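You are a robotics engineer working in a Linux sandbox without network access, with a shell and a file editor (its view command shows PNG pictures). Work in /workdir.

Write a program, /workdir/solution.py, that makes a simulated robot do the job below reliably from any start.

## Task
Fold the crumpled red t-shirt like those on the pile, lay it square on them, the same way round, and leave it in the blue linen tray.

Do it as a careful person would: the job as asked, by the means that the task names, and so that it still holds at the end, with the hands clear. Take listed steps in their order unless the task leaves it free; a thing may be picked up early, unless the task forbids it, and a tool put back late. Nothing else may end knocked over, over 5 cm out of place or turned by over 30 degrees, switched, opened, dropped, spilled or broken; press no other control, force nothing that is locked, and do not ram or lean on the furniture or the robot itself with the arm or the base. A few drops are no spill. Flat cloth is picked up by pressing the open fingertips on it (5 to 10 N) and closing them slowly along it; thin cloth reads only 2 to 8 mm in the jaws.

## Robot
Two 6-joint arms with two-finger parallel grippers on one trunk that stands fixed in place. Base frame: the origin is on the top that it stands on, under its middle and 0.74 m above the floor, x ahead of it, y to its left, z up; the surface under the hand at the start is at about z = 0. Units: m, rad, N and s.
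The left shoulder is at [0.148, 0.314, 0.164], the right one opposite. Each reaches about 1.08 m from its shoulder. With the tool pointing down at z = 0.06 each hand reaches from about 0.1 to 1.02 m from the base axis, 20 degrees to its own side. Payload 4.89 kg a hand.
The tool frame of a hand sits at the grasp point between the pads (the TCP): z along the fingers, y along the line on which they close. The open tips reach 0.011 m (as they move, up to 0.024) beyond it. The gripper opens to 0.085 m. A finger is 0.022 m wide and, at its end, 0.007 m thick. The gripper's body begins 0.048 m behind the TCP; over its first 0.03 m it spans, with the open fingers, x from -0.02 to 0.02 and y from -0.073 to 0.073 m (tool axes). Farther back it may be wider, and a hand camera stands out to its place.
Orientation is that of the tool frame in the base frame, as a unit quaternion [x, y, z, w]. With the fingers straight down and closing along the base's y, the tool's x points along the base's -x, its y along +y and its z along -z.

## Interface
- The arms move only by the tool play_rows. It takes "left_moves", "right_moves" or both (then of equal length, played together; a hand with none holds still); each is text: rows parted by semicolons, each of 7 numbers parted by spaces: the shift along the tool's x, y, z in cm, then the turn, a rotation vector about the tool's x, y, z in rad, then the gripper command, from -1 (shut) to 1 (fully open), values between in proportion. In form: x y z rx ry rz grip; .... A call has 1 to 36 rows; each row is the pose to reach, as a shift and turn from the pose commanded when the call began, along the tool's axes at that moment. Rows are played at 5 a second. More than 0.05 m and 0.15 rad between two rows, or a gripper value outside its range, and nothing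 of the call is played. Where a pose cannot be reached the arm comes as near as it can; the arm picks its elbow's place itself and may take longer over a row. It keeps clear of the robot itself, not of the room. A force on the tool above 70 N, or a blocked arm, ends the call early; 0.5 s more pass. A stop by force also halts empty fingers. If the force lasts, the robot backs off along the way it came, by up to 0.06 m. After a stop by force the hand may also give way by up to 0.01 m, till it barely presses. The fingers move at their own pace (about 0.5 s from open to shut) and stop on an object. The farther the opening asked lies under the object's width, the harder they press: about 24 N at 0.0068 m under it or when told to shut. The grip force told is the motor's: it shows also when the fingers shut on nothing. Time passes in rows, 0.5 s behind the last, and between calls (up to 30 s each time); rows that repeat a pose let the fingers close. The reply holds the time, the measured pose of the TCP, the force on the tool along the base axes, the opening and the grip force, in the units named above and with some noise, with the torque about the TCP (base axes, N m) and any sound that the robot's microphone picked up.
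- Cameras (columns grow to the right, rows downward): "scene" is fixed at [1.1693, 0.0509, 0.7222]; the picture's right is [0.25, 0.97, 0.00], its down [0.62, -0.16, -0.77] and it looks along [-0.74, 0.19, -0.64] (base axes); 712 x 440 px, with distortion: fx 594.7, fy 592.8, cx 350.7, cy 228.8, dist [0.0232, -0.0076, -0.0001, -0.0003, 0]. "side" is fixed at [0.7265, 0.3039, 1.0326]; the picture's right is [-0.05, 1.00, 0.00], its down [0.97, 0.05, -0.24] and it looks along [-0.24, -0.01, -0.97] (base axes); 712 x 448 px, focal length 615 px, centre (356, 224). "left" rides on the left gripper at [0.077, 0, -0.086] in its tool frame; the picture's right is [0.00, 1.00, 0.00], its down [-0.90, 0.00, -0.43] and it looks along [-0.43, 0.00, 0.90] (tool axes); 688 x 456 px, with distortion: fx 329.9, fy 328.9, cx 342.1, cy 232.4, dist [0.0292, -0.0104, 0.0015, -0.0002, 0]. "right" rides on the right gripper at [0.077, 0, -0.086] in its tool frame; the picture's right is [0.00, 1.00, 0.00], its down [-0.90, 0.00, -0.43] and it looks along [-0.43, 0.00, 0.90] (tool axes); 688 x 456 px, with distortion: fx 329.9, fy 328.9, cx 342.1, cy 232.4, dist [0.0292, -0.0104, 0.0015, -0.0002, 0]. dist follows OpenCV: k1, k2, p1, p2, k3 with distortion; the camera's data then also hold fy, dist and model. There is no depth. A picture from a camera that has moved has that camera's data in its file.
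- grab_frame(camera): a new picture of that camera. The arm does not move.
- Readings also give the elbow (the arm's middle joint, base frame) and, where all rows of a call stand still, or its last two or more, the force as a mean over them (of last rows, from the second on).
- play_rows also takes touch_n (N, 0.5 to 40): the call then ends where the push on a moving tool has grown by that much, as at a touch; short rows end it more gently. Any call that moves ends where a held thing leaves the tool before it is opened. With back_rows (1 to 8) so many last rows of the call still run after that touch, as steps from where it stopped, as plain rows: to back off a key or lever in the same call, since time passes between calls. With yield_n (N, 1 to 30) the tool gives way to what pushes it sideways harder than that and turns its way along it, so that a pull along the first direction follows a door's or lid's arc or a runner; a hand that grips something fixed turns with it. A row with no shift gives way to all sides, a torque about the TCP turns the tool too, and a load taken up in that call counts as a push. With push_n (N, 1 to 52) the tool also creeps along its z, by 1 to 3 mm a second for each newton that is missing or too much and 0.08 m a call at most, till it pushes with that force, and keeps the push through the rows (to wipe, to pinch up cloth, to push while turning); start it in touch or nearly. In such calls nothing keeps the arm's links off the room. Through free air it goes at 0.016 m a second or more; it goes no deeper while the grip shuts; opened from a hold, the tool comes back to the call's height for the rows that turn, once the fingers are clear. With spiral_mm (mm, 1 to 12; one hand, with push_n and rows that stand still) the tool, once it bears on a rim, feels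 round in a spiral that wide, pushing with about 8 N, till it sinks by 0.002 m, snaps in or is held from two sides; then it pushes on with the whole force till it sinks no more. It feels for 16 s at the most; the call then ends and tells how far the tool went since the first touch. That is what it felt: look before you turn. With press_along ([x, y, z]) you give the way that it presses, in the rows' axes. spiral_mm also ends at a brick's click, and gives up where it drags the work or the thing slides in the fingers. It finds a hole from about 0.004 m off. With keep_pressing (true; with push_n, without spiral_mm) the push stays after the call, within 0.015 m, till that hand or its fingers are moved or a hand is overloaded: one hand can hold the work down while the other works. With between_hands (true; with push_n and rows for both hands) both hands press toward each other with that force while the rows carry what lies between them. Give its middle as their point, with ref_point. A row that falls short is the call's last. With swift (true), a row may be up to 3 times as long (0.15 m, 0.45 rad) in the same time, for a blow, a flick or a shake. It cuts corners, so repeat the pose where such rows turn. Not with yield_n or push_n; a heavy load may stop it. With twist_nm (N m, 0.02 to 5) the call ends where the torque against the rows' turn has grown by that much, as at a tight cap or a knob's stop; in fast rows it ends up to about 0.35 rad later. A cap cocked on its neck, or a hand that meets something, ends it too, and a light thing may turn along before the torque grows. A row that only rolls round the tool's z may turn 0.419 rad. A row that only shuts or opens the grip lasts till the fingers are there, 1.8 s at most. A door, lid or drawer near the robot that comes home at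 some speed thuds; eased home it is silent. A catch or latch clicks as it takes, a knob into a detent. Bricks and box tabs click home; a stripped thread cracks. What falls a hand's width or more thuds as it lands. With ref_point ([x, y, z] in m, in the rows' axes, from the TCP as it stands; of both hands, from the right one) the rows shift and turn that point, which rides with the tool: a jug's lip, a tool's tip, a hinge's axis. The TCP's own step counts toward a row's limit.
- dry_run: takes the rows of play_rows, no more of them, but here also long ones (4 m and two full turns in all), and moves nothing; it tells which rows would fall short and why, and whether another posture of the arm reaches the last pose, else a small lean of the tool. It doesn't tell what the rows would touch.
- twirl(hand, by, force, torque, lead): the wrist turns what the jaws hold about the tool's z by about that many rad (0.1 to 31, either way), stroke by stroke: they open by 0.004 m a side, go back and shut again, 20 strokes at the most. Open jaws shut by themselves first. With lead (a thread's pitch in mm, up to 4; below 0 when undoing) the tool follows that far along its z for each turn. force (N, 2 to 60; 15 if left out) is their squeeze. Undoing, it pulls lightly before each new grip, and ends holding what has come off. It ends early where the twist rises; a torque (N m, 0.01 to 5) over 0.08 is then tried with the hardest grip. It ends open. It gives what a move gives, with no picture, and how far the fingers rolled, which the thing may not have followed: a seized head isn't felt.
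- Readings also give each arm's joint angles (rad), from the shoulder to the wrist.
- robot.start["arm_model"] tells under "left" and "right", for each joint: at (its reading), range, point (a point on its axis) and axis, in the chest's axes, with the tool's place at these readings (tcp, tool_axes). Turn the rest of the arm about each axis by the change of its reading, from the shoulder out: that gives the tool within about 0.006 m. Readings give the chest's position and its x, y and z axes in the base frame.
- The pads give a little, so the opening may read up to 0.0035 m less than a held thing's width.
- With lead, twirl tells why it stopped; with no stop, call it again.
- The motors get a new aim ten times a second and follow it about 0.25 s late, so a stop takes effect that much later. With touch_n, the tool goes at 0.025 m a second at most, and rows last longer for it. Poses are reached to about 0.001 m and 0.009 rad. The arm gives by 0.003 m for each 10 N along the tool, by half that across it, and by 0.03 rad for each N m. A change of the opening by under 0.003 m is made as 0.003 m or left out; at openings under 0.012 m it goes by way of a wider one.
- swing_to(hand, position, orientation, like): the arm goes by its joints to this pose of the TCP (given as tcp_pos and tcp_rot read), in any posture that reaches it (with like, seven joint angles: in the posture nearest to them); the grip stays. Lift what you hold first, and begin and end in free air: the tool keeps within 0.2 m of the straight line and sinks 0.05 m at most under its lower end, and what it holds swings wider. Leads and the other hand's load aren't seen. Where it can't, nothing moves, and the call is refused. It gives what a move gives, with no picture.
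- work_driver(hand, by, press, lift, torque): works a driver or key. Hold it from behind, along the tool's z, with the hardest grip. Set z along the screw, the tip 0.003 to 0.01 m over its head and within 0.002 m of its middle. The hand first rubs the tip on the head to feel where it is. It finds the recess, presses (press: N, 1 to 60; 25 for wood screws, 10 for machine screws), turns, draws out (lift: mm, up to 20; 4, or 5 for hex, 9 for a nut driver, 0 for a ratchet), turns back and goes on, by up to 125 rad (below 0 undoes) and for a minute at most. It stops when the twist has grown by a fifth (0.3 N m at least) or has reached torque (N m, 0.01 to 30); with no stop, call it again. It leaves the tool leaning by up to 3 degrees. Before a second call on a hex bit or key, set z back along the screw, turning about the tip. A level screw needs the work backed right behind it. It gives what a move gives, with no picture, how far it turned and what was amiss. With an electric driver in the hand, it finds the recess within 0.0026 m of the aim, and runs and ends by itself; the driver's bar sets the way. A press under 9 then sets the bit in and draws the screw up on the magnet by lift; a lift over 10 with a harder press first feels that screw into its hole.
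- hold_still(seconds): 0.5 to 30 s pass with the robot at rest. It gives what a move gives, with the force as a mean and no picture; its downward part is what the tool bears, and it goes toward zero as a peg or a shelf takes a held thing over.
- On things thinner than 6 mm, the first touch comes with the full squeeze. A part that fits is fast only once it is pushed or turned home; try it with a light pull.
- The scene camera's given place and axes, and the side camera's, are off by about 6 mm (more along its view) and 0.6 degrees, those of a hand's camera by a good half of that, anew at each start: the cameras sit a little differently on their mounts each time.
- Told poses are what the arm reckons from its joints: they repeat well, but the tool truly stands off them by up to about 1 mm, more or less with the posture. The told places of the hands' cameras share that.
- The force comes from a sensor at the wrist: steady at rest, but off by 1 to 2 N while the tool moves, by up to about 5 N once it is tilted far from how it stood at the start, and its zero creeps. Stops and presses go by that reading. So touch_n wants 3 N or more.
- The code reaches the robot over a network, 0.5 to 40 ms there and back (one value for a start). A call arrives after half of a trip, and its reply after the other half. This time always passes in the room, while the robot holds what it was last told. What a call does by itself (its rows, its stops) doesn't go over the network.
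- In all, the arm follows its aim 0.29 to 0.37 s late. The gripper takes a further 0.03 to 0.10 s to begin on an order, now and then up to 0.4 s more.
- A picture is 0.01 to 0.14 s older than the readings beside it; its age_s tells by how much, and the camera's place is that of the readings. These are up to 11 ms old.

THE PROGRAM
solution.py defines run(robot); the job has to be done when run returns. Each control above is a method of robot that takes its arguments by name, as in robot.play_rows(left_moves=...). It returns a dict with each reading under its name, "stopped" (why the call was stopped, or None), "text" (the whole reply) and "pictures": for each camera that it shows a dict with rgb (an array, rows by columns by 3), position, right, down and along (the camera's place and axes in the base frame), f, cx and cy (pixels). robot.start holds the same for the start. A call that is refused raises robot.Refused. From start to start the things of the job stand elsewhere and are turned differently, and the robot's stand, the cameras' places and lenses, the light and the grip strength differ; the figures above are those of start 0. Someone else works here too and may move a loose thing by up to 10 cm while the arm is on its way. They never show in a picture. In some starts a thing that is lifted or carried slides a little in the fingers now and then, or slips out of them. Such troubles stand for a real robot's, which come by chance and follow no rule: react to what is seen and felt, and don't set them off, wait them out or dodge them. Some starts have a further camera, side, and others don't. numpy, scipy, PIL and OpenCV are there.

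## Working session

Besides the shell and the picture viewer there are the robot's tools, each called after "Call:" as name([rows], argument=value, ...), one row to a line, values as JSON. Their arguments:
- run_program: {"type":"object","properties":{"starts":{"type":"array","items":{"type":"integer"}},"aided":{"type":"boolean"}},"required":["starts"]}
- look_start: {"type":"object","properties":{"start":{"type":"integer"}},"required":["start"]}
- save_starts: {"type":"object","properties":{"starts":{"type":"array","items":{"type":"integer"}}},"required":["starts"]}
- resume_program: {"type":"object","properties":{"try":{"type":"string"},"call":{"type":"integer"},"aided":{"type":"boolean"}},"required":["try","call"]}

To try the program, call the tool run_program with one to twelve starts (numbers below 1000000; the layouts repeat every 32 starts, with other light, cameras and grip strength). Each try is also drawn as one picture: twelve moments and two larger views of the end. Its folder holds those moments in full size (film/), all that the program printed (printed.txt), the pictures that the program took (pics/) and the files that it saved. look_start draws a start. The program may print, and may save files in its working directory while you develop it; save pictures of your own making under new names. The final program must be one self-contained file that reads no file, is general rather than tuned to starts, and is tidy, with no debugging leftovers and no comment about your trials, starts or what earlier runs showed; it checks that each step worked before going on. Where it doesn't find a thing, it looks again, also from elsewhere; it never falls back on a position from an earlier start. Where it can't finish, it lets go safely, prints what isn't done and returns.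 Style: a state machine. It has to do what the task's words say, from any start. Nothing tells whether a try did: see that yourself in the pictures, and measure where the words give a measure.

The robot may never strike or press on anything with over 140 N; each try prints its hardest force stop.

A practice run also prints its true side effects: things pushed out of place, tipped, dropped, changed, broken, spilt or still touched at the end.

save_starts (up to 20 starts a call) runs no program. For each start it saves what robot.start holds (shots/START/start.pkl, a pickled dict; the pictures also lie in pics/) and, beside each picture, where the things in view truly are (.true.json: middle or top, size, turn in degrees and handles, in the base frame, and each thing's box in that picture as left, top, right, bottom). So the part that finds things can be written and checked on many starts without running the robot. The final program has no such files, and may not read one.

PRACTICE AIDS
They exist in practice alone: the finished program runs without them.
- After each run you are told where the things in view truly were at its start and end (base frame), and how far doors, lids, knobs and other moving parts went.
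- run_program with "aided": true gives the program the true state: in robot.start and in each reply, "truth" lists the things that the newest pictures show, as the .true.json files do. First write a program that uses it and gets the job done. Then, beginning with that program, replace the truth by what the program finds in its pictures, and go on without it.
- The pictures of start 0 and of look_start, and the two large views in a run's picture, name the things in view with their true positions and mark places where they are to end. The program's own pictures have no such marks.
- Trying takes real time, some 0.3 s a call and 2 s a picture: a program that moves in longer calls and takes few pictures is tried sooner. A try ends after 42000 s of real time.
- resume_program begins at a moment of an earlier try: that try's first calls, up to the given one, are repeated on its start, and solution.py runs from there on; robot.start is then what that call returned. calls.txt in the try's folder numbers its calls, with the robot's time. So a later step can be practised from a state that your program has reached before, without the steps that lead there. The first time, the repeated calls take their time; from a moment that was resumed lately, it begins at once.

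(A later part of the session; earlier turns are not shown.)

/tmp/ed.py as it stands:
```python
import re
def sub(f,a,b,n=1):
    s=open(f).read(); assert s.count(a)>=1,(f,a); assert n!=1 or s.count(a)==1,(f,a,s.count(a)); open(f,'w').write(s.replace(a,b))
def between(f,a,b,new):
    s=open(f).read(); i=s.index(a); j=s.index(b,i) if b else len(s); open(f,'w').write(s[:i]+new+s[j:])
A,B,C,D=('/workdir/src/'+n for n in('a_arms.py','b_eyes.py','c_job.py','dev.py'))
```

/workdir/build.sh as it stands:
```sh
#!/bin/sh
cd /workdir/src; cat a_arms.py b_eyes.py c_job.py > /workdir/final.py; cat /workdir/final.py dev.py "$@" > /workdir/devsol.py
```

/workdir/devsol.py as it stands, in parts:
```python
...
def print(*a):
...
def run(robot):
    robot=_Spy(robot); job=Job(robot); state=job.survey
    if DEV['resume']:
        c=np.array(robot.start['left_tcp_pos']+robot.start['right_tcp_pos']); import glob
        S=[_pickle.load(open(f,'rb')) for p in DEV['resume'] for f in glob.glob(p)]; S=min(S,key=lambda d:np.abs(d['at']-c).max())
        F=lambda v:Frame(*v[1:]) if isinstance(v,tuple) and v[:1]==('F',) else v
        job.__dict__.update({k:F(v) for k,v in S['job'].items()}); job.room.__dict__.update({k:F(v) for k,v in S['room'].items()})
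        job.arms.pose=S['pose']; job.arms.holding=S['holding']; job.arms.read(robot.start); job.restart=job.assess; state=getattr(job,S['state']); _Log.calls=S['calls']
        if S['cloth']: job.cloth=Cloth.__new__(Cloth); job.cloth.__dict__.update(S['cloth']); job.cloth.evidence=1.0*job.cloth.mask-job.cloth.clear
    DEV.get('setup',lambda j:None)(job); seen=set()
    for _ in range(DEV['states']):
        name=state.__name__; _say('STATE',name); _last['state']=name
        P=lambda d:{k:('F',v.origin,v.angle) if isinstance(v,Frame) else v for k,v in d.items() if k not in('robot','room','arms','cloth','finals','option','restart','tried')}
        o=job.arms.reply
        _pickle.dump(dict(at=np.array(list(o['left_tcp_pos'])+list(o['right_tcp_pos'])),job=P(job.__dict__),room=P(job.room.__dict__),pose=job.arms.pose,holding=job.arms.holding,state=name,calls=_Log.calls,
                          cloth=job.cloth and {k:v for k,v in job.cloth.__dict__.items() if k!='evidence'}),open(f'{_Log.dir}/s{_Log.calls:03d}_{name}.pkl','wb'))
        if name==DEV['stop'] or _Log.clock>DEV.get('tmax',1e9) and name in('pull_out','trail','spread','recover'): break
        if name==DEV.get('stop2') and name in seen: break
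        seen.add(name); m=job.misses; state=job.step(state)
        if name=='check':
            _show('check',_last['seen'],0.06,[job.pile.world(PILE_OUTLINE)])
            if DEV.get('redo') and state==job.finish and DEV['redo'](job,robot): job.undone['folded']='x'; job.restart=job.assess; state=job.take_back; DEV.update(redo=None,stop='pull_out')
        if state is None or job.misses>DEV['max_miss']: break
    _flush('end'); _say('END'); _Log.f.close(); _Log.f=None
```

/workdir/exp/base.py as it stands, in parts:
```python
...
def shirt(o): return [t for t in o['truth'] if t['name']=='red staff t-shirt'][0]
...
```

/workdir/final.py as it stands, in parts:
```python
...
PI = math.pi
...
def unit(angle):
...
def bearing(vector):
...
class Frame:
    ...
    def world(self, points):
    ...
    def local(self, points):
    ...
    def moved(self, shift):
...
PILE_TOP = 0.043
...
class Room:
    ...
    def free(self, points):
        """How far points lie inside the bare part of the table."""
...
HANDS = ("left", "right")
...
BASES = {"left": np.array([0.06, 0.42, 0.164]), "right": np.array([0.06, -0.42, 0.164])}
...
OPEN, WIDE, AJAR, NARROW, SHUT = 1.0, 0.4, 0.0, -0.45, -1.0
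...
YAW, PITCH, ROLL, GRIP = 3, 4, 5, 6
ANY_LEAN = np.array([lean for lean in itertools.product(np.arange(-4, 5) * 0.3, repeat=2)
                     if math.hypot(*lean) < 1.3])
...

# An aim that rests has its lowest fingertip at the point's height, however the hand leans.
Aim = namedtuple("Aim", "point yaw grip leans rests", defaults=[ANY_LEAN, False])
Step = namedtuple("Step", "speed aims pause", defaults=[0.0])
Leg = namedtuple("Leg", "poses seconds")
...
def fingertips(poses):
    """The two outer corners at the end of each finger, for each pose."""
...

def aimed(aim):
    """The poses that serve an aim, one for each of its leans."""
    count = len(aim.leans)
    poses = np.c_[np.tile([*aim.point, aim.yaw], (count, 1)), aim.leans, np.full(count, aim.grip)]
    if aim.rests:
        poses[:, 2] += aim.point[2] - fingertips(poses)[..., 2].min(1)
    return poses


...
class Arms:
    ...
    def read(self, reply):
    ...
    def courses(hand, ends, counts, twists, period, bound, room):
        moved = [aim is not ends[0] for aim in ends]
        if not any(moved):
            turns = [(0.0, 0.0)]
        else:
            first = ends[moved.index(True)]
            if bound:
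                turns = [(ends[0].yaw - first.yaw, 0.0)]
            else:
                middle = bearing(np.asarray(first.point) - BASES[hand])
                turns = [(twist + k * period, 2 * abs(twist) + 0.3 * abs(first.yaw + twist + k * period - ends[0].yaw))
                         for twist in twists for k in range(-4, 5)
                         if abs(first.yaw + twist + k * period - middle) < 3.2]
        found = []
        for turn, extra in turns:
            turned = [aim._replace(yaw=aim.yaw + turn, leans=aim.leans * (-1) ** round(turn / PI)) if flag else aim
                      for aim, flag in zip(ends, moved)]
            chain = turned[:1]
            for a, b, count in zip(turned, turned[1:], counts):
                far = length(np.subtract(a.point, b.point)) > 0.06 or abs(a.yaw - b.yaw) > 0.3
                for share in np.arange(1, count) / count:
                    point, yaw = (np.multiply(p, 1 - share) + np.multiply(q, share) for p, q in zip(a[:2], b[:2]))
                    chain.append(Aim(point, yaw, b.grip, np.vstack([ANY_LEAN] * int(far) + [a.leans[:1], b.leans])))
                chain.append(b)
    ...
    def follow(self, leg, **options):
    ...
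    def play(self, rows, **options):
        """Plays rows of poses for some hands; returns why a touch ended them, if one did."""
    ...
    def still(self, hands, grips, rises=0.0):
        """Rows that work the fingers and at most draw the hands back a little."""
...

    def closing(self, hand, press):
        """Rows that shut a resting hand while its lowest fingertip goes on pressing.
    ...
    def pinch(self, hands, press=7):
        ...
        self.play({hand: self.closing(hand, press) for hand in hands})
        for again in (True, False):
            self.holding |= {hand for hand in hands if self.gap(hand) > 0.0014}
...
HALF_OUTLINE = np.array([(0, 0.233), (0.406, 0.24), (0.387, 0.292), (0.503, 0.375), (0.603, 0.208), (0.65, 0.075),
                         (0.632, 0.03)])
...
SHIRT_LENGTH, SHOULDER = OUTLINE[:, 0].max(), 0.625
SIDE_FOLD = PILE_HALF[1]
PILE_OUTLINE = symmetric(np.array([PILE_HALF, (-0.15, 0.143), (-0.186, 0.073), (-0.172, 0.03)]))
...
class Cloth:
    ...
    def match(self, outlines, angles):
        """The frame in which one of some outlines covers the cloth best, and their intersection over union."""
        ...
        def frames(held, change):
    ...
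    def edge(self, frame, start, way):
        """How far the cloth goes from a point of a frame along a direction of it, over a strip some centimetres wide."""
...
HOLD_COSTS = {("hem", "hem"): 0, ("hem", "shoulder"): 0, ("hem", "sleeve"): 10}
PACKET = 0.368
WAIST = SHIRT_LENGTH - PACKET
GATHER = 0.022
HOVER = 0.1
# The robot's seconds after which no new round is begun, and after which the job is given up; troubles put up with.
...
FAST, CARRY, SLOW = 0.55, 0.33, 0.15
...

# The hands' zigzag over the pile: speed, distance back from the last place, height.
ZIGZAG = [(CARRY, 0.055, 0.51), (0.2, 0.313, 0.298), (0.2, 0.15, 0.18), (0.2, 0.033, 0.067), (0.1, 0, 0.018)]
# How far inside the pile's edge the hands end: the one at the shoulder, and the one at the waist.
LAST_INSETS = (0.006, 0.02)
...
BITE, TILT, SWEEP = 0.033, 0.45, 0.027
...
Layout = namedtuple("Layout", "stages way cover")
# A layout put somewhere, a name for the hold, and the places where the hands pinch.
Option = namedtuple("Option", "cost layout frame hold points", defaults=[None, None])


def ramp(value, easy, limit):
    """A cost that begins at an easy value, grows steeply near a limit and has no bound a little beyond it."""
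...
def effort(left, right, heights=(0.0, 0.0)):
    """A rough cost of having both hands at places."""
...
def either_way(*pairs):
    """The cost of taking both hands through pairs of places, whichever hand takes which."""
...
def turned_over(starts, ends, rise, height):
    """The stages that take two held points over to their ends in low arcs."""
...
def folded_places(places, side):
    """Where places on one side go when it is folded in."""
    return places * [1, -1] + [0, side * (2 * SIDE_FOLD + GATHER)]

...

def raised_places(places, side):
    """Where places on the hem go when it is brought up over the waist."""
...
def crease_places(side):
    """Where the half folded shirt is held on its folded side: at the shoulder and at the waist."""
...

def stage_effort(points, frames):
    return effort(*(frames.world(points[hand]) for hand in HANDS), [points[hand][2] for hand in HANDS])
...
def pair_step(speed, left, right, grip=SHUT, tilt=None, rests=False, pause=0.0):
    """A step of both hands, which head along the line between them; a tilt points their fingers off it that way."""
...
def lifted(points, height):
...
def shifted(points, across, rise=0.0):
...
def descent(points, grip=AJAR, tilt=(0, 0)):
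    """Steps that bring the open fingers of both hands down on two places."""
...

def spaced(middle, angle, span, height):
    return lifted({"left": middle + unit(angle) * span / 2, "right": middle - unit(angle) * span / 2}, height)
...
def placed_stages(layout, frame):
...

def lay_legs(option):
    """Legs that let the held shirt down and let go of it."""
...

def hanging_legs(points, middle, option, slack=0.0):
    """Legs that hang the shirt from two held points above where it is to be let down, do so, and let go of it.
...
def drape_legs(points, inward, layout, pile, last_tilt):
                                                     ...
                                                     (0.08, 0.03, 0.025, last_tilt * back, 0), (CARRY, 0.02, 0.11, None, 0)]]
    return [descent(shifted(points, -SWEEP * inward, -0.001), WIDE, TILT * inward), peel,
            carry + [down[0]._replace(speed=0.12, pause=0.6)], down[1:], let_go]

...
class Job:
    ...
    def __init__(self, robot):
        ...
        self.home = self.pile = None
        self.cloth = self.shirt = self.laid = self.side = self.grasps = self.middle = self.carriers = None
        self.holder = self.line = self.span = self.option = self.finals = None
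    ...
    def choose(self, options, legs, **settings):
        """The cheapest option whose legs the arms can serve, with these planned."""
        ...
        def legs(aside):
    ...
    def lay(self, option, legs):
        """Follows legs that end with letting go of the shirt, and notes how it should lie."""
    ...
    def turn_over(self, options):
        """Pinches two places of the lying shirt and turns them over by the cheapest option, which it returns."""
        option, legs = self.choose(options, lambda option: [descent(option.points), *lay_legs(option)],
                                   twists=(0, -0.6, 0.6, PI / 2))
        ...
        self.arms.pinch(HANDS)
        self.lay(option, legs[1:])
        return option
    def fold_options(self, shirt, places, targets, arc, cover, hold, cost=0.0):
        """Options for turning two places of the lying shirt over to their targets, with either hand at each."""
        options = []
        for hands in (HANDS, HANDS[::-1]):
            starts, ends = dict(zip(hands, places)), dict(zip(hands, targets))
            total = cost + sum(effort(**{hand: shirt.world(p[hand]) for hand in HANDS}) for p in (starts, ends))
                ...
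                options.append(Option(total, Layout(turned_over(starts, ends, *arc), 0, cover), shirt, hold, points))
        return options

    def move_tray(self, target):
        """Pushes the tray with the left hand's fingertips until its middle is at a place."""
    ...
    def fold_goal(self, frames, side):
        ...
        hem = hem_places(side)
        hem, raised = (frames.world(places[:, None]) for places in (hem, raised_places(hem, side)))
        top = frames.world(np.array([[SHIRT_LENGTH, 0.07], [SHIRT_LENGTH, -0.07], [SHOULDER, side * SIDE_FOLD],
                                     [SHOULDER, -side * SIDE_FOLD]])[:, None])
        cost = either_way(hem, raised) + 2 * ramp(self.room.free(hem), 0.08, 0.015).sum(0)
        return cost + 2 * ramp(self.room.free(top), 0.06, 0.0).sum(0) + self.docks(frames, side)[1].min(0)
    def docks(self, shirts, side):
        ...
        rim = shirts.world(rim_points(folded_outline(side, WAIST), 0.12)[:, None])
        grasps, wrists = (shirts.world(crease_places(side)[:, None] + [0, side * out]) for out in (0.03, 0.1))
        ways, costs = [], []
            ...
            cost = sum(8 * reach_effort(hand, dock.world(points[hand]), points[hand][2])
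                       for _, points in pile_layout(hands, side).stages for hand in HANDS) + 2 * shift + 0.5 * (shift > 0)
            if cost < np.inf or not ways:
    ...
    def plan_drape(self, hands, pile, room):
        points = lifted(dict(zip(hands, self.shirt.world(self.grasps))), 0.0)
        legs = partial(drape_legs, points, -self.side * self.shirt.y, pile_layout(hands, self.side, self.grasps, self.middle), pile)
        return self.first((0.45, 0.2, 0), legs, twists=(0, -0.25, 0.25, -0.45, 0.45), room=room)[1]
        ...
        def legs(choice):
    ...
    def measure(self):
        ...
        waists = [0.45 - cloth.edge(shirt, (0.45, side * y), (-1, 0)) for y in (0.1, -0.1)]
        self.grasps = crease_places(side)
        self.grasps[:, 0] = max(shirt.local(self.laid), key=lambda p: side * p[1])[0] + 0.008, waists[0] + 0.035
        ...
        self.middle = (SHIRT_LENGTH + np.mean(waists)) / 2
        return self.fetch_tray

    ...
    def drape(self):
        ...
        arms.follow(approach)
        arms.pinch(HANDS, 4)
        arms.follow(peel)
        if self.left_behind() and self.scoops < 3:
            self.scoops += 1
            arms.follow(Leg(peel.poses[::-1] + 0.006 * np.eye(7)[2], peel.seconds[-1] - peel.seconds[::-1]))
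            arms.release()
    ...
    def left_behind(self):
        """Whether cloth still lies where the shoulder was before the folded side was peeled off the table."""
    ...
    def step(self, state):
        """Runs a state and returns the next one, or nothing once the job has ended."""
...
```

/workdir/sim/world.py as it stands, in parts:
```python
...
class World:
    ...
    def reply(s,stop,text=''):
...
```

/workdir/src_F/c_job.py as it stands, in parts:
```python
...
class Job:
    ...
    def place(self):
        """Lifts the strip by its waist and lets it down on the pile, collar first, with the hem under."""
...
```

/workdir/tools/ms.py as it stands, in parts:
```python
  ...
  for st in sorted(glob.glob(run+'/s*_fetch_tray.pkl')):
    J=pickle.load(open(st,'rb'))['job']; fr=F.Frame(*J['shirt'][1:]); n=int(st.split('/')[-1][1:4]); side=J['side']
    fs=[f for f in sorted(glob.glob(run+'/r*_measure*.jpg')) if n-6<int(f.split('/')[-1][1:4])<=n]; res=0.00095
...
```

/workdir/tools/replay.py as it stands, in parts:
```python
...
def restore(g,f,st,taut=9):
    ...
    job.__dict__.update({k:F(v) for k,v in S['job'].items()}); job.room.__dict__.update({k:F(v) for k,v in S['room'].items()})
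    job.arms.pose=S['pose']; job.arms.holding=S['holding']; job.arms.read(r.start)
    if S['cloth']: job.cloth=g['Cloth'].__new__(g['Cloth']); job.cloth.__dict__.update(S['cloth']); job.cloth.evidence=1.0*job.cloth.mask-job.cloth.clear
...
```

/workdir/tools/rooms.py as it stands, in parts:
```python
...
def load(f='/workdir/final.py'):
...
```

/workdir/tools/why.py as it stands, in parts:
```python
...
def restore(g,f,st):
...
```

```bash
cd /workdir; rm -f view/o.jpg; python3 tools/ms.py runs/012_start0 runs/012_start21 runs/012_start3 runs/012_start7; grep -n "^ZIGZAG\|^LAST_INSETS\|^PACKET" src_*/c_job.py; ls -la src_F | head; grep -h "edge from" runs/012_start21/log.txt | tail -5
```

```text
runs/012_start0 -1 grasps [[0.566, -0.102], [0.318, -0.112]] truth [[0.635, 0.014], [0.588, -0.08], [0.505, 0.216], [0.513, 0.163], [0.448, 0.017]]
runs/012_start21 -1 grasps [[0.601, -0.108], [0.348, -0.111]] truth [[0.631, -0.002], [0.635, -0.129], [0.487, 0.244], [0.506, 0.113], [0.492, 0.036]]
runs/012_start3 1 grasps [[0.588, 0.107], [0.344, 0.107]] truth [[0.632, 0.009], [0.472, -0.215], [0.571, 0.124], [0.468, -0.039], [0.522, -0.077]]
runs/012_start7 1 grasps [[0.575, 0.11], [0.332, 0.108]] truth [[0.633, 0.003], [0.533, -0.239], [0.602, 0.072], [0.501, -0.05], [0.498, -0.106]]
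src_v2/c_job.py:6:PACKET = 0.36
src_v2/c_job.py:17:ZIGZAG = [(CARRY, 0.045, 0.52), (0.2, 0.305, 0.29), (0.2, 0.145, 0.18), (0.2, 0.035, 0.07), (0.1, 0, 0.022)]
src_v3/c_job.py:8:PACKET = 0.36
src_v3/c_job.py:19:ZIGZAG = [(CARRY, 0.035, 0.51), (0.2, 0.293, 0.278), (0.2, 0.138, 0.172), (0.2, 0.033, 0.067), (0.1, 0, 0.018)]
total 92
drwxr-xr-x  2 agent agent  4096 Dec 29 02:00 .
drwxr-xr-x 15 agent agent  4096 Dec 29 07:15 ..
-rw-r--r--  1 agent agent 19045 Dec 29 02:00 a_arms.py
-rw-r--r--  1 agent agent 17428 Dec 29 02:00 b_eyes.py
-rw-r--r--  1 agent agent 32779 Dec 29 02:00 c_job.py
-rw-r--r--  1 agent agent  7552 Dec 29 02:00 dev.py
 3668s t=153.6 #81   edge from [0.55, -0.08] way (1, 0): 0.088
 3668s t=153.6 #81   edge from [0.45, -0.1] way (-1, 0): 0.138
 3668s t=153.6 #81   edge from [0.45, 0.1] way (-1, 0): 0.152
 3668s t=153.6 #81   edge from [0.601, 0.0] way (0, -1): 0.141
 3668s t=153.6 #81   edge from [0.348, 0.0] way (0, -1): 0.144
```

View /workdir/view/o.jpg

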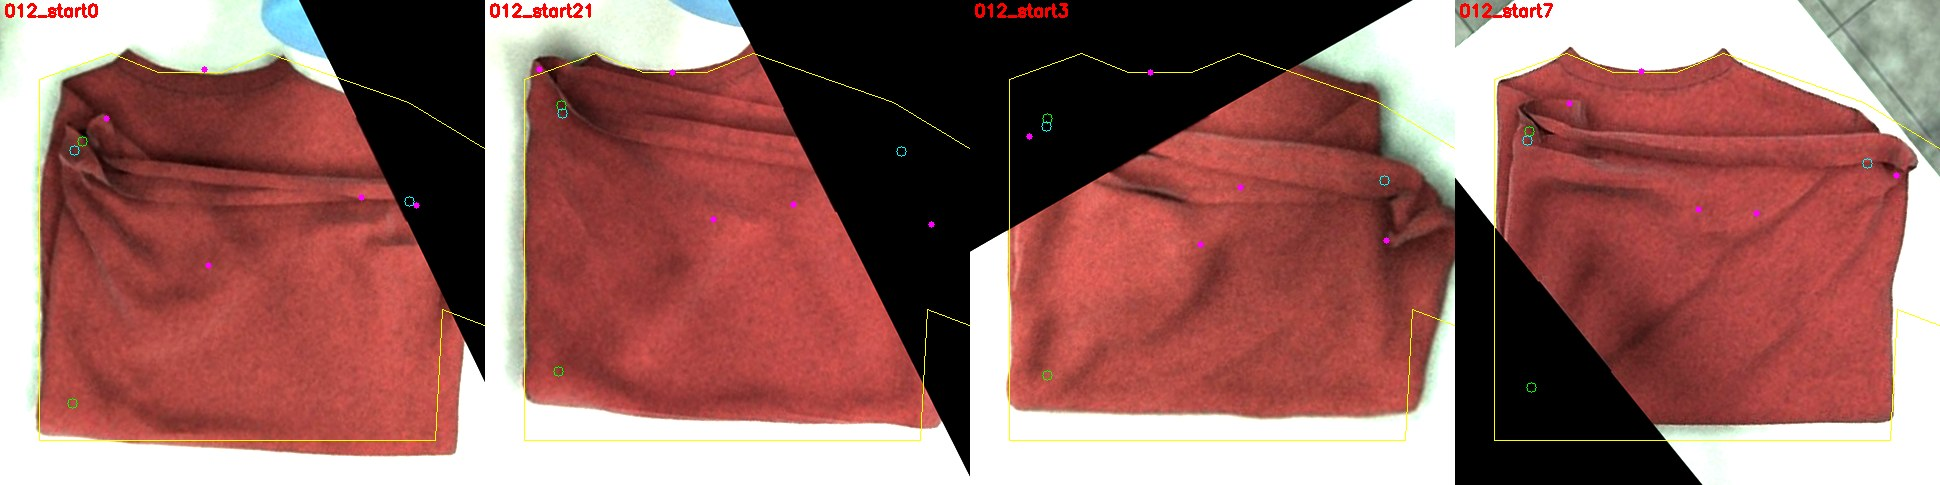

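```bash
cd /workdir; cp -r src src_v4; cat > /tmp/e1.py <<'E'
exec(open('/tmp/ed.py').read())
# arms: square aims, preferred twist, pinch that leaves the cloth in place
sub(A,'''# An aim that rests has its lowest fingertip at the point's height, however the hand leans.
Aim = namedtuple("Aim", "point yaw grip leans rests", defaults=[ANY_LEAN, False])''',
'''# An aim that rests has its lowest fingertip at the point's height, however the hand leans; a square one is not twisted.
Aim = namedtuple("Aim", "point yaw grip leans rests square", defaults=[ANY_LEAN, False, False])''')
between(A,'''        if not any(moved):
            turns''','''            chain = turned[:1]''','''        if not any(moved):
            turns = [(0.0, 0.0, 0.0)]
        else:
            first = ends[moved.index(True)]
            if bound:
                turns = [(ends[0].yaw - first.yaw, 0.0, 0.0)]
            else:
                middle = bearing(np.asarray(first.point) - BASES[hand])
                turns = [(turn, twist, 2 * abs(twist) + 0.3 * abs(first.yaw + twist + turn - ends[0].yaw))
                         for twist in twists for turn in np.arange(-4, 5) * period
                         if abs(first.yaw + twist + turn - middle) < 3.2]
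        found = []
        for turn, twist, extra in turns:
            turned = [aim._replace(yaw=aim.yaw + turn + twist * (not aim.square),
                                   leans=aim.leans * (-1) ** round(turn / PI)) if flag else aim
                      for aim, flag in zip(ends, moved)]
''')
between(A,'''    def closing(self''','''        for again in (True, False):''','''    def closing(self, hand, inward, press):
        """Rows that shut a resting hand while its lowest fingertip goes on pressing.

        If the way into the cloth is given, the inner finger keeps its place and the outer one sweeps up to it.
        """
        grips = np.r_[np.linspace(self.pose[hand][GRIP], -0.6, 4 + int(self.pose[hand][GRIP] > 0.2) * 2), SHUT, SHUT]
        poses = self.still([hand], grips)[hand]
        tips = fingertips(poses)
        if inward is not None:
            inner = tips[:, (tips[0, :, :2] @ inward).argmax()]
            poses[:, :2] += inner[0, :2] - inner[:, :2]
            poses[1:-1, GRIP] = grips[:-2]
        lowest = tips[..., 2].min(1)
        poses[:, 2] += lowest[0] - lowest + np.clip(0.0003 * (self.reply[hand + "_force"][2] - press), -0.002, 0.01)
        return poses

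    def pinch(self, hands, inward=None, press=7):
        """Closes fingers that rest on the cloth; those that catch nothing try again, feeling for the pressure."""
        self.play({hand: self.closing(hand, inward, press) for hand in hands})
''')
# job
sub(C,'''PACKET = 0.368
WAIST = SHIRT_LENGTH - PACKET
GATHER = 0.022
''','''PACKET = 0.362
WAIST = SHIRT_LENGTH - PACKET
# How far a pinch draws an edge in, and how much cloth it and the crease take up together.
PINCH, GATHER = 0.021, 0.036
# The opening of the fingers on all four layers of the half folded shirt.
FOUR_LAYERS = 0.0052
''')
sub(C,'''# The hands' zigzag over the pile: speed, distance back from the last place, height.
ZIGZAG = [(CARRY, 0.055, 0.51), (0.2, 0.313, 0.298), (0.2, 0.15, 0.18), (0.2, 0.033, 0.067), (0.1, 0, 0.018)]''',
'''# The hands' zigzag over the pile: speed, distance back from the last place, height, and how much
# farther back they go for a shirt that is narrower than it should be.
ZIGZAG = [(CARRY, 0.087, 0.51, 1), (0.2, 0.345, 0.298, 1), (0.2, 0.16, 0.18, 0.4), (0.2, 0.033, 0.067, 0), (0.1, 0, 0.018, 0)]''')
sub(C,'''Option = namedtuple("Option", "cost layout frame hold points", defaults=[None, None])
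''','''Option = namedtuple("Option", "cost layout frame hold points", defaults=[None, None])
# The half folded shirt: the places to take it by, the middle of its length, and how far out its free side lies.
Packet = namedtuple("Packet", "grasps middle breadth")
''')
sub(C,'''    return places * [1, -1] + [0, side * (2 * SIDE_FOLD + GATHER)]''',
'''    return np.c_[places[:, 0], side * np.minimum(2 * SIDE_FOLD + GATHER - side * places[:, 1], SIDE_FOLD - 0.038)]''')
between(C,'def raised_places','def stage_effort','''def raised_places(places):
    """Where places on the hem go when it is brought up over the waist."""
    return places * [-1, 1] + [2 * WAIST - GATHER, 0]


def usual_packet(side):
    """The half folded shirt as it should be, held on its folded side at the shoulder and at the waist."""
    grasps = np.array([[0.56, side * (SIDE_FOLD - BITE)], [WAIST + 0.042, side * (SIDE_FOLD - BITE)]])
    return Packet(grasps, WAIST + PACKET / 2, HALF_OUTLINE[0, 1])


def pile_layout(hands, side, packet):
    """The layout, in the pile's frame, of the half folded shirt that is held at two places on its crease."""
    along = packet.middle - packet.grasps[:, 0] + [-0.005, 0.005]
    lack = np.clip(HALF_OUTLINE[0, 1] - packet.breadth, -0.03, 0.015)
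    stages = [(speed, {hand: np.array([x, side * (SIDE_FOLD - inset - back - gain * lack), PILE_TOP + height])
                       for hand, x, inset in zip(hands, along, LAST_INSETS)}) for speed, back, height, gain in ZIGZAG]
    return Layout(stages, side * PI / 2, PILE_OUTLINE)


''')
sub(C,'raised_places(hem, side)','raised_places(hem)'); sub(C,'raised_places(places, side)','raised_places(places)')
sub(C,'crease_places(side)[:, None] + [0, side * out]','usual_packet(side).grasps[:, None] + [0, side * out]')
sub(C,'pile_layout(hands, side).stages','pile_layout(hands, side, usual_packet(side)).stages')
between(C,'def lay_legs','def hanging_legs','''def lay_legs(option, stroke=0.0):
    """Legs that let the held shirt down and let go of it; a stroke onward unrolls what the fingers had gathered."""
    stages = placed_stages(option.layout, option.frame)
    onward = stroke * unit(option.frame.angle + option.layout.way)
    release = [(SLOW, 0, 0, NARROW, 0.4), (SLOW, 0.15, 0.005, NARROW, 0), (0.1, 1, 0.005, NARROW, 0)]
    release = (release if stroke else [(SLOW, 0, 0, AJAR, 0.35)]) + [(CARRY, 1, 0.11, AJAR, 0)]
    return [[pair_step(speed, **ends) for speed, ends in stages],
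            [pair_step(speed, **shifted(stages[-1][1], share * onward, rise), grip=grip, pause=pause)
             for speed, share, rise, grip, pause in release]]


''')
sub(C,'''    return [descent(shifted(points, -SWEEP * inward, -0.001), WIDE, TILT * inward), peel,
''','''    scoop = descent(shifted(points, -SWEEP * inward, -0.001), WIDE, TILT * inward)
    return [square_on(scoop), square_on(peel),
''')
sub(C,'''def spaced(middle''','''def square_on(steps):
    return [step._replace(aims={hand: aim._replace(square=True) for hand, aim in step.aims.items()}) for step in steps]


def spaced(middle''')
sub(C,'self.grasps = self.middle = self.carriers','self.packet = self.carriers')
between(C,'''        option, legs = self.choose(options, lambda option: [descent(option.points), *lay_legs(option)],''','''        self.lay(option, legs[1:])''',
'''        option, legs = self.choose(options, lambda option: [descent(option.points), *lay_legs(option, 0.045)],
                                   twists=(0, -0.6, 0.6, PI / 2))
        self.arms.follow(legs[0])
        self.arms.pinch(HANDS, unit(option.frame.angle + option.layout.way))
''')
between(C,'''        options = []
        for hands in (HANDS, HANDS[::-1]):
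            starts, ends''','''        return options

    def move_tray''','''        options, way = [], bearing((targets - places).mean(0))
        for hands in (HANDS, HANDS[::-1]):
            starts, ends = dict(zip(hands, places + PINCH * unit(way))), dict(zip(hands, targets))
            total = cost + sum(effort(**{hand: shirt.world(p[hand]) for hand in HANDS}) for p in (starts, ends))
            points = lifted(dict(zip(hands, shirt.world(places))), 0.003)
            if min(self.room.free(shirt.world(places))) > 0.003:
                options.append(Option(total, Layout(turned_over(starts, ends, *arc), way, cover), shirt, hold, points))
''')
sub(C,'''self.shirt.world(self.grasps))), 0.0)''','''self.shirt.world(self.packet.grasps))), 0.0)''')
sub(C,'pile_layout(hands, self.side, self.grasps, self.middle)','pile_layout(hands, self.side, self.packet)')
between(C,'''        self.grasps = crease_places(side)''','''        return self.fetch_tray''','''        hem = max(shirt.local(self.laid), key=lambda place: side * place[1])[0]
        grasps = [(x, side * (cloth.edge(shirt, (x, 0), (0, side)) - BITE - 0.004 * self.scoops))
                  for x in (hem + 0.018 - 0.012 * self.scoops, waists[0] + 0.042)]
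        self.packet = Packet(np.array(grasps), (SHIRT_LENGTH + np.mean(waists)) / 2,
                             cloth.edge(shirt, (waists[1] + 0.045, 0), (0, -side)))
''')
sub(C,'''        arms.pinch(HANDS, 4)
        arms.follow(peel)
        if self.left_behind() and self.scoops < 3:''','''        arms.pinch(HANDS, -self.side * self.shirt.y, 4)
        arms.follow(peel)
        if self.scoops < 2 and (min(map(arms.gap, HANDS)) < FOUR_LAYERS or self.left_behind()):''')
E
python3 /tmp/e1.py; ./build.sh; cat > /tmp/q.py <<'E'
import sys,glob,time; sys.path.insert(0,'/workdir/tools'); from replay import *
g=load()
for r in ('013_start7','013_start8','013_start11','013_start13','012_start0','012_start21','012_start3'):
    f=sorted(glob.glob(f'/workdir/runs/{r}/s*_drape.pkl'))[0]; t=time.time()
    job=restore(g,f,int(r.split('start')[1]))[0]; job.packet=g['Packet'](job.grasps,job.middle,0.23)
    try: legs=job.plan_drape(job.carriers,job.pile,job.room)
    except g['NoWay'] as e: print(r,e); continue
    print(r,job.carriers,job.side,round(np.degrees(job.shirt.angle)), 'pile',job.pile.origin,round(time.time()-t,1))
    for k,l in enumerate(legs): k in (0,2,3) and print('  ',k,np.round(l.poses[-1],2).tolist())
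E
python3 /tmp/q.py
```

```text
013_start7 ('right', 'left') 1 -123 pile [0.536 0.19 ] 4.3
   0 [[0.48, -0.16, 0.01, 0.99, 0.0, 0.45, 0.4], [0.36, -0.35, 0.01, 0.99, 0.0, 0.45, 0.4]]
   2 [[0.68, 0.22, 0.55, 0.36, 0.3, -0.3, -1.0], [0.45, 0.24, 0.55, 0.36, 0.6, 0.3, -1.0]]
   3 [[0.68, 0.31, 0.06, 0.36, 0.0, -0.45, -1.0], [0.45, 0.33, 0.06, 0.36, 0.2, -0.45, -1.0]]
013_start8 ('right', 'left') 1 -112 pile [0.534 0.255] 5.1
   0 [[0.55, -0.09, 0.01, 1.17, 0.0, 0.45, 0.4], [0.46, -0.31, 0.01, 1.17, 0.0, 0.45, 0.4]]
   2 [[0.68, 0.29, 0.55, 0.42, 0.3, -0.3, -1.0], [0.44, 0.3, 0.55, 0.42, 0.6, 0.6, -1.0]]
   3 [[0.68, 0.38, 0.06, 0.42, 0.0, -0.2, -1.0], [0.43, 0.39, 0.06, 0.42, 0.2, -0.2, -1.0]]
013_start11 ('right', 'left') -1 -177 pile [0.652 0.126] 1.1
   0 [[0.51, -0.19, 0.01, 0.04, -0.2, -0.45, 0.4], [0.31, -0.19, 0.01, 0.04, 0.0, -0.45, 0.4]]
   2 [[0.81, 0.1, 0.55, -0.13, 0.6, -0.6, -1.0], [0.6, 0.08, 0.55, 0.12, 0.3, 0.6, -1.0]]
   3 [[0.81, 0.01, 0.06, -0.13, 0.2, 0.45, -1.0], [0.6, -0.01, 0.06, 0.12, 0.4, 0.45, -1.0]]
013_start13 ('right', 'left') 1 -124 pile [0.559 0.239] 7.0
   0 [[0.46, -0.13, 0.01, 0.97, 0.0, 0.45, 0.4], [0.33, -0.32, 0.01, 0.97, 0.0, 0.45, 0.4]]
   2 [[0.7, 0.27, 0.55, 0.19, 0.3, -0.3, -1.0], [0.46, 0.29, 0.55, 0.39, 0.6, 0.6, -1.0]]
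   3 [[0.7, 0.36, 0.06, 0.19, 0.2, -0.2, -1.0], [0.46, 0.38, 0.06, 0.39, 0.4, -0.2, -1.0]]
012_start0 ('right', 'left') -1 -154 pile [0.536 0.309] 0.8
   0 [[0.35, 0.06, 0.01, 0.49, -0.2, -0.45, 0.4], [0.13, -0.06, 0.01, 0.49, -0.2, -0.45, 0.4]]
   2 [[0.68, 0.27, 0.55, 0.0, 0.3, -0.3, -1.0], [0.42, 0.27, 0.55, 0.0, 0.3, 0.6, -1.0]]
   3 [[0.68, 0.18, 0.06, 0.0, 0.0, 0.45, -1.0], [0.42, 0.18, 0.06, 0.0, 0.0, 0.45, -1.0]]
012_start21 ('right', 'left') -1 -153 pile [0.639 0.142] 0.8
   0 [[0.37, -0.01, 0.01, 0.48, 0.0, -0.45, 0.4], [0.15, -0.13, 0.01, 0.48, -0.2, -0.45, 0.4]]
   2 [[0.78, 0.12, 0.55, 0.11, 0.6, -0.6, -1.0], [0.51, 0.09, 0.55, 0.11, 0.3, 0.3, -1.0]]
   3 [[0.78, 0.03, 0.06, 0.11, 0.2, 0.45, -1.0], [0.52, -0.0, 0.06, 0.11, 0.2, 0.45, -1.0]]
012_start3 ('right', 'left') 1 -120 pile [0.643 0.192] 3.2
   0 [[0.52, -0.13, 0.01, 1.05, 0.0, 0.45, 0.4], [0.4, -0.34, 0.01, 1.05, 0.0, 0.45, 0.4]]
   2 [[0.78, 0.23, 0.55, 0.46, 0.3, -0.6, -1.0], [0.53, 0.23, 0.55, 0.46, 0.6, 0.3, -1.0]]
   3 [[0.77, 0.32, 0.06, 0.46, 0.2, -0.45, -1.0], [0.52, 0.32, 0.06, 0.46, 0.4, -0.45, -1.0]]
```

```bash
cd /workdir; sed -n '/def closing/,/def release/p' src_v3/a_arms.py; grep -n "pinch(" src_v3/c_job.py; ls runs/013_start7 | grep -v "jpg\|pkl"; grep -n "^6[34] \|^ *6[34]\b" runs/013_start7/calls.txt | cut -c1-900
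```

```text
    def closing(self, hand, press):
        """Rows that shut a resting hand while its lowest fingertip goes on pressing.

        Where the fingers stand at different heights, the upper one keeps its place and the lower one sweeps up to it.
        """
        grips = np.r_[np.linspace(self.pose[hand][GRIP], -0.6, 4 + int(self.pose[hand][GRIP] > 0.2) * 2), SHUT, SHUT]
        poses = self.still([hand], grips)[hand]
        tips = fingertips(poses)
        upper = tips[:, tips[0, :, 2].argmax()]
        if np.ptp(tips[0, ::2, 2]) > 0.01:
            poses[:, :2] += upper[0, :2] - upper[:, :2]
            poses[1:-1, GRIP] = grips[:-2]
        lowest = tips[..., 2].min(1)
        poses[:, 2] += lowest[0] - lowest + np.clip(0.0003 * (self.reply[hand + "_force"][2] - press), -0.002, 0.01)
        return poses

    def pinch(self, hands, press=7):
        """Closes fingers that rest on the cloth; those that catch nothing try again, feeling for the pressure."""
        self.play({hand: self.closing(hand, press) for hand in hands})
        for again in (True, False):
            self.holding |= {hand for hand in hands if self.gap(hand) > 0.0014}
            hands = [hand for hand in hands if hand not in self.holding]
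            if not hands:
                return
            if again:
                self.play(self.still(hands, [AJAR] * 3, [0.008, 0.008, 0]))
                self.play(self.still(hands, [AJAR] * 3 + [SHUT]), push_n=7)
        raise Trouble("a pinch caught no cloth")

    def release(self, hands=HANDS, rise=0.11):
396:            self.arms.pinch(HANDS)
552:            self.arms.pinch([hand])
590:        arms.pinch([hand])
636:        self.arms.pinch(HANDS)
718:        arms.pinch(HANDS, 4)
calls.txt
film
film.png
log.txt
pics
printed.txt
solution.py
63:63 118.0 s play_rows
64:64 125.4 s play_rows
```

```bash
cd /workdir; python3 - <<'E'
import re,glob
for r in sorted(glob.glob('runs/01[23]_*')):
    L=[l for l in open(r+'/log.txt')]; prev=None; st=''; out=[]
    for l in L:
        if 'STATE' in l: st=l.split()[-1]
        m=re.match(r' *(\d+)s t= *([\d.]+) #(\d+) +play (\S*) *\|.*g([\d.]+) \|.*g([\d.]+)',l)
        if m:
            cur=(int(m[1]),float(m[2]),float(m[5]),float(m[6]))
            if prev and any(prev[k]>0.04 and cur[k]<0.02 for k in (2,3)): out.append(f"{st[:9]} {cur[1]-prev[1]:.1f}s/{cur[0]-prev[0]} {cur[2]*1000:.1f},{cur[3]*1000:.1f}")
            prev=cur
    print(r[5:],' | '.join(out))
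E
```

```text
012_start0 pull_out 7.1s/249 6.6,85.1 | take_far_ 7.4s/281 3.8,6.3 | pull_out 12.0s/357 5.6,85.1 | take_far_ 7.3s/213 3.5,5.9 | spread 3.5s/108 3.2,3.2 | fold_side 12.1s/342 3.2,5.9 | fold_hem 7.5s/313 3.8,5.9 | drape 3.8s/137 8.4,4.6
012_start21 pull_out 2.9s/154 5.2,85.2 | take_far_ 7.2s/238 3.6,6.8 | take_far_ 7.2s/208 7.6,3.6 | spread 7.1s/209 6.8,5.6 | fold_side 7.3s/239 6.0,3.6 | fold_hem 2.9s/80 4.4,3.6 | drape 2.9s/102 8.4,7.2
012_start3 pull_out 7.3s/344 8.0,85.3 | take_far_ 7.0s/273 3.6,7.6 | spread 7.2s/270 6.1,4.4 | fold_side 7.2s/234 4.0,5.7 | fold_hem 7.2s/243 6.7,2.7 | drape 3.4s/119 8.8,7.6
012_start7 pull_out 7.2s/291 7.7,85.2 | take_far_ 7.3s/272 6.8,7.7 | take_far_ 7.3s/241 5.3,4.8 | spread 7.5s/244 5.6,3.2 | fold_side 7.7s/220 6.5,3.6 | fold_hem 7.4s/236 6.5,5.3 | pull_out 6.9s/289 6.0,84.8
013_start11 pull_out 7.2s/1071 7.2,85.2 | take_far_ 2.7s/332 6.0,4.0 | take_far_ 7.2s/428 7.6,3.6 | spread 7.5s/265 4.0,3.2 | spread 3.0s/115 3.2,2.8 | fold_side 4.2s/150 3.6,2.8 | fold_hem 2.9s/91 3.2,3.2 | drape 7.4s/265 8.4,7.2 | take_back 6.8s/270 6.8,85.2
013_start13 pull_out 7.5s/992 7.9,85.1 | take_far_ 7.6s/1006 4.0,7.3 | take_far_ 6.9s/286 7.9,3.6 | spread 7.2s/312 8.3,3.3 | spread 2.7s/98 7.3,3.6 | spread 7.4s/245 8.3,3.3 | fold_side 8.4s/237 6.9,3.3 | fold_hem 7.3s/274 8.3,8.3 | drape 7.6s/437 7.9,7.6 | take_back 7.1s/368 7.6,85.1
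013_start7 pull_out 7.5s/1213 7.7,85.2 | take_far_ 7.5s/848 3.6,7.1 | spread 2.9s/118 3.2,3.2 | fold_side 7.3s/269 5.3,6.8 | fold_hem 7.4s/333 6.5,6.0 | drape 7.5s/369 6.5,7.1 | take_back 7.3s/249 6.0,85.2
013_start8 pull_out 7.4s/779 5.2,85.2 | take_far_ 2.8s/423 3.6,6.8 | spread 7.6s/449 6.0,6.4 | spread 7.3s/255 3.6,4.4 | fold_side 7.5s/314 6.0,2.8 | fold_hem 7.5s/282 5.2,6.8 | drape 3.0s/99 1.6,3.6 | take_back 2.8s/117 6.4,85.2
```

```bash
cd /workdir; cat > /tmp/e2.py <<'E'
exec(open('/tmp/ed.py').read())
sub(A,'''        """Rows that shut a resting hand while its lowest fingertip goes on pressing.
''','''        """Rows that shut a resting hand while its lowest fingertip goes on pressing, and then lift it a little.
''')
sub(A,'''-0.002, 0.01)
        return poses
''','''-0.002, 0.01)
        return np.vstack([poses, raised(poses[-1], [0.006, 0.014])])
''')
sub(A,'''def aimed(aim):''','''def raised(pose, rises):
    return pose + np.outer(rises, np.eye(7)[2])


def aimed(aim):''')
sub(A,'''self.still(hands, [AJAR] * 3, [0.008, 0.008, 0])''','''self.still(hands, [AJAR] * 4, [0, 0, -0.008, -0.013])''')
sub(C,'''            arms.follow(Leg(peel.poses[::-1] + 0.006 * np.eye(7)[2], peel.seconds[-1] - peel.seconds[::-1]))''',
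'''            arms.follow(Leg(raised(peel.poses[::-1], [0.006]), peel.seconds[-1] - peel.seconds[::-1]))''')
sub(C,'''        hem, raised = (frames.world(places[:, None]) for places in (hem, raised_places(hem)))''','''        hem, ends = (frames.world(places[:, None]) for places in (hem, raised_places(hem)))''')
sub(C,'either_way(hem, raised)','either_way(hem, ends)')
sub(D,"""if isinstance(v,Frame) else v for k,v in d.items()""","""if isinstance(v,Frame) else tuple(v) if isinstance(v,Packet) else v for k,v in d.items()""")
sub(D,"job.arms.pose=S['pose'];","job.packet=job.packet and Packet(*job.packet); job.arms.pose=S['pose'];")
sub('/workdir/tools/replay.py',"    job.arms.pose=S['pose'];","    job.packet=job.packet and g['Packet'](*job.packet); job.arms.pose=S['pose'];")
sub('/workdir/tools/ms.py',"side=J['side']","side=J['side']; J.setdefault('grasps',J.get('packet') and J['packet'][0])")
E
python3 /tmp/e2.py; ./build.sh; cat sim/go.py | head -60; cat sim/many.sh
```

```text
import sys,shutil,os,time; from world import *
st=int(sys.argv[1]); opt=eval('dict('+','.join(sys.argv[2:])+')'); d=f'/workdir/sim/out/{st}'; shutil.rmtree(d,ignore_errors=True); os.makedirs(d)
g={}; src=os.environ.get('SRC','/workdir/devsol.py'); exec(compile(open(src).read(),src,'exec'),g); g['LAST_INSETS']=(0.024,0.024); g['ZIGZAG'][:3]=[(0.33,0.035,0.51),(0.2,0.293,0.278),(0.2,0.138,0.172)]; g['_Log'].dir=d; g['DEV'].update(opt)
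w=World(st,out=1,slip=opt.get('slip',0))
if opt.get('flat'):
    x,y,a,f=opt['flat']; q=np.c_[UV[:,1]-0.34,UV[:,0]*f]@axes(math.radians(a))[:2,:2]; X[:,:2]=q+[x,y]; X[:,2]=0.003; V[:]=0
w.every=opt.get('every',5); t=time.time(); g['run'](w)
w.frames.append(w.top(w.pile,800)); w.save(d+'/film.jpg',6)
print(st,f'{time.time()-t:.0f}s t={w.t:.0f}',w.verdict(),w.notes[:5]); print('  ',' '.join(l.split('STATE')[1].strip() if 'STATE' in l else '['+l.split('TROUBLE')[1].strip()+']' for l in open(d+'/log.txt') if 'STATE' in l or 'TROUBLE' in l))
#!/bin/sh
# many.sh "opts" starts...
cd /workdir/sim; o=$1; shift; export OMP_NUM_THREADS=1 OPENBLAS_NUM_THREADS=1
printf '%s\n' "$@" | xargs -P2 -I{} sh -c "python3 go.py {} $o > /tmp/o{} 2>&1"; for s in "$@"; do cut -c1-700 /tmp/o$s; done
```

```bash
cd /workdir; sed -i "s/g\['ZIGZAG'\]\[:3\]=\[.*0.172)\]/g['ZIGZAG'][:3]=[(0.33,0.035,0.51,1),(0.2,0.293,0.278,1),(0.2,0.138,0.172,.4)]; g['FOUR_LAYERS']=0/" sim/go.py; time sim/many.sh "states=14 max_miss=2 every=9 'flat=(0.5,-0.06,-100,-1)'" 1 2; python3 - <<'E'
import json,glob
for s in range(32):
    t=json.load(open(glob.glob(f'/workdir/shots/{s}/pics/*scene*.true.json')[0]))
    t=t if isinstance(t,list) else t.get('things',t)
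    tr=[x for x in t if 'tray' in x['name']][0]; print(s,{k:v for k,v in tr.items() if k in('middle','top','turn','centre','position')}, 'side' if glob.glob(f'/workdir/shots/{s}/pics/*side*') else '')
E
```

```text
1 56s t=105 (np.False_, 'tray 0.016 edges(near far right left) [  8.8 -17.5  70.6 -71.5] fill 0.00 neck [-0.169 -0.765  0.046] up False top 0.059') []
   survey assess spread draw_flat assess fold_side fold_hem measure fetch_tray drape check [check: print hidden] take_back put_down make_room
2 62s t=109 (np.False_, 'tray 0.016 edges(near far right left) [  9.  -15.2  69.  -70.2] fill 0.00 neck [-0.127 -0.59   0.035] up False top 0.070') []
   survey assess spread draw_flat assess fold_side fold_hem measure fetch_tray drape check [check: print hidden] take_back put_down make_room
0 {'top': [0.546, 0.483, 0.004]} side
1 {'top': [0.578, 0.546, 0.004]} side
2 {'top': [0.555, 0.489, 0.004]} side
3 {'top': [0.632, 0.531, 0.004]} side
4 {'top': [0.529, 0.297, 0.004]} side
5 {'top': [0.578, 0.433, 0.004]} side
6 {'top': [0.587, 0.434, 0.004]} side
7 {'top': [0.55, 0.488, 0.004]} side
8 {'top': [0.53, 0.544, 0.004]} side
9 {'top': [0.569, 0.344, 0.004]} side
10 {'top': [0.582, 0.439, 0.004]} side
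11 {'top': [0.635, 0.391, 0.004]} side
12 {'top': [0.58, 0.483, 0.004]} side
13 {'top': [0.561, 0.542, 0.004]} side
14 {'top': [0.617, 0.439, 0.004]} side
15 {'top': [0.623, 0.484, 0.004]} side
16 {'top': [0.56, 0.481, 0.004]} side
17 {'top': [0.581, 0.539, 0.004]} side
18 {'top': [0.564, 0.537, 0.004]} side
19 {'top': [0.577, 0.433, 0.004]} side
20 {'top': [0.624, 0.489, 0.004]} side
21 {'top': [0.628, 0.381, 0.004]} side
22 {'top': [0.608, 0.384, 0.004]} side
23 {'top': [0.534, 0.303, 0.004]} side
24 {'top': [0.626, 0.385, 0.004]} side
25 {'top': [0.595, 0.546, 0.004]} side
26 {'top': [0.627, 0.531, 0.004]} side
27 {'top': [0.596, 0.442, 0.004]} side
28 {'top': [0.563, 0.338, 0.004]} side
29 {'top': [0.53, 0.294, 0.004]} side
30 {'top': [0.584, 0.489, 0.004]} side
31 {'top': [0.631, 0.492, 0.004]} side
real	1m4.160s
user	1m52.621s
sys	0m1.589s
```

```bash
cd /workdir; awk '/STATE measure/,/STATE take_back/' sim/out/1/log.txt | cut -c1-200; ls sim/out/1
```

```text
   17s t= 44.0 #31 STATE measure
   18s t= 45.9 #32   play  | [0.313, 0.017, 0.449] F[0.2, -0.1, -0.1] g0.085 | [0.313, -0.356, 0.449] F[0.1, -0.3, -1.2] g0.085
   19s t= 45.9 #34   cloth area 0.129 hidden 0.0000 up False letters False at [0.39, -0.127]
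   19s t= 45.9 #34   match (0.550,0.302,-105.5) iou 0.943
   19s t= 45.9 #34   edge from [0.36, 0.0] way (0, 1): 0.151
   19s t= 45.9 #34   edge from [0.42, 0.0] way (0, 1): 0.149
   19s t= 45.9 #34   edge from [0.48, 0.0] way (0, 1): 0.133
   19s t= 45.9 #34   edge from [0.54, 0.0] way (0, 1): 0.131
   19s t= 45.9 #34   edge from [0.55, 0.08] way (1, 0): 0.089
   19s t= 45.9 #34   edge from [0.55, 0.06] way (1, 0): 0.085
   19s t= 45.9 #34   edge from [0.55, -0.06] way (1, 0): 0.116
   19s t= 45.9 #34   edge from [0.55, -0.08] way (1, 0): 0.113
   19s t= 45.9 #34   squared (0.597,0.272,-112.7) side 1
   19s t= 45.9 #34   edge from [0.45, 0.1] way (-1, 0): 0.193
   19s t= 45.9 #34   edge from [0.45, -0.1] way (-1, 0): 0.169
   19s t= 45.9 #34   edge from [0.486, 0.0] way (0, 1): 0.141
   19s t= 45.9 #34   edge from [0.3, 0.0] way (0, 1): 0.141
   19s t= 45.9 #34   edge from [0.326, 0.0] way (0, -1): 0.255
   19s t= 45.9 #34 STATE fetch_tray
   20s t= 47.6 #35   play  | [0.578, 0.519, 0.528] F[-0.7, -0.0, 0.5] g0.085 | [0.406, -0.42, 0.445] F[-0.1, 0.4, -0.1] g0.085
   20s t= 47.6 #36   tray (0.578,0.539,0.8) seen 1.00
   22s t= 48.3 #37   play  | [0.578, 0.52, 0.528] F[0.4, 0.0, -0.1] g0.085 | [0.406, -0.42, 0.445] F[0.1, -0.1, -0.4] g0.085
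   22s t= 48.3 #38   tray (0.578,0.539,1.0) seen 1.00
   23s t= 50.2 #39   play  | [0.595, 0.7, 0.072] F[-0.6, -0.1, -0.1] g0.0595 | [0.406, -0.42, 0.445] F[-0.2, 0.4, 0.6] g0.085
   24s t= 52.7 #40   play touch_n | [0.595, 0.712, 0.024] F[-0.4, -0.1, -0.2] g0.0595 | [0.406, -0.42, 0.445] F[0.3, -0.2, 0.6] g0.085
   26s t= 57.2 #41   play  | [0.601, 0.386, 0.211] F[0.2, 0.8, -0.3] g0.0595 | [0.406, -0.42, 0.445] F[0.0, -0.0, -0.3] g0.085
   26s t= 58.5 #42   play  | [0.583, 0.219, 0.528] F[-0.1, 0.1, -0.1] g0.085 | [0.406, -0.42, 0.445] F[0.5, -0.2, 0.0] g0.085
   27s t= 58.5 #43   tray (0.583,0.244,180.8) seen 1.00
   27s t= 58.5 #43   pile (0.582,0.246,1.1)
   27s t= 58.5 #43 STATE drape
   29s t= 60.8 #44   play  | [0.615, -0.06, 0.032] F[-0.5, 0.3, 0.5] g0.0595 | [0.541, -0.236, 0.033] F[0.5, -0.2, -0.7] g0.0595
   30s t= 63.3 #45   play  | [0.592, -0.05, 0.037] F[0.3, 0.3, 0.1] g0.003 | [0.518, -0.228, 0.038] F[0.3, -0.2, -0.4] g0.003
   31s t= 64.8 #46   play  | [0.498, -0.011, 0.19] F[-0.4, -0.3, -0.1] g0.003 | [0.424, -0.187, 0.189] F[-1.1, 0.1, -0.7] g0.003
   31s t= 64.8 #47   left_behind False scoop 0.033 0.45 0.027 truth None
   32s t= 69.3 #48   play  | [0.733, 0.361, 0.57] F[-0.4, -0.5, -0.2] g0.003 | [0.539, 0.334, 0.563] F[0.4, -0.4, -1.0] g0.003
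   34s t= 73.9 #49   play  | [0.74, 0.377, 0.08] F[-0.1, -0.4, 0.7] g0.003 | [0.534, 0.367, 0.077] F[-0.3, -0.1, -1.3] g0.003
   35s t= 75.6 #50   play  | [0.738, 0.394, 0.191] F[0.6, 0.6, 0.2] g0.0234 | [0.53, 0.382, 0.184] F[-0.8, -0.0, -0.2] g0.0234
   35s t= 75.6 #50 STATE check
   36s t= 77.9 #51   play  | [0.583, 0.224, 0.528] F[-0.8, -0.3, 0.1] g0.085 | [0.4, -0.42, 0.446] F[0.4, 0.2, -0.5] g0.085
   36s t= 77.9 #52   tray (0.584,0.245,1.1) seen 1.00
   37s t= 77.9 #52   flaws {'print hidden': inf}
   37s t= 77.9 #52 TROUBLE check: print hidden
   37s t= 77.9 #52 STATE take_back
d01_pile.jpg
d02_table.jpg
d03_spread.jpg
d04_fold_side.jpg
d05_fold_hem.jpg
d06_pile.jpg
d07_drape.jpg
d08_peel.jpg
d09_check.jpg
film.jpg
log.txt
r047_peel0.jpg
r047_peel0.pkl
s000_survey.pkl
s005_assess.pkl
s008_spread.pkl
s011_draw_flat.pkl
s014_assess.pkl
s017_fold_side.pkl
s021_fold_hem.pkl
s031_measure.pkl
s034_fetch_tray.pkl
s043_drape.pkl
s050_check.pkl
s052_take_back.pkl
s056_put_down.pkl
s058_make_room.pkl
```

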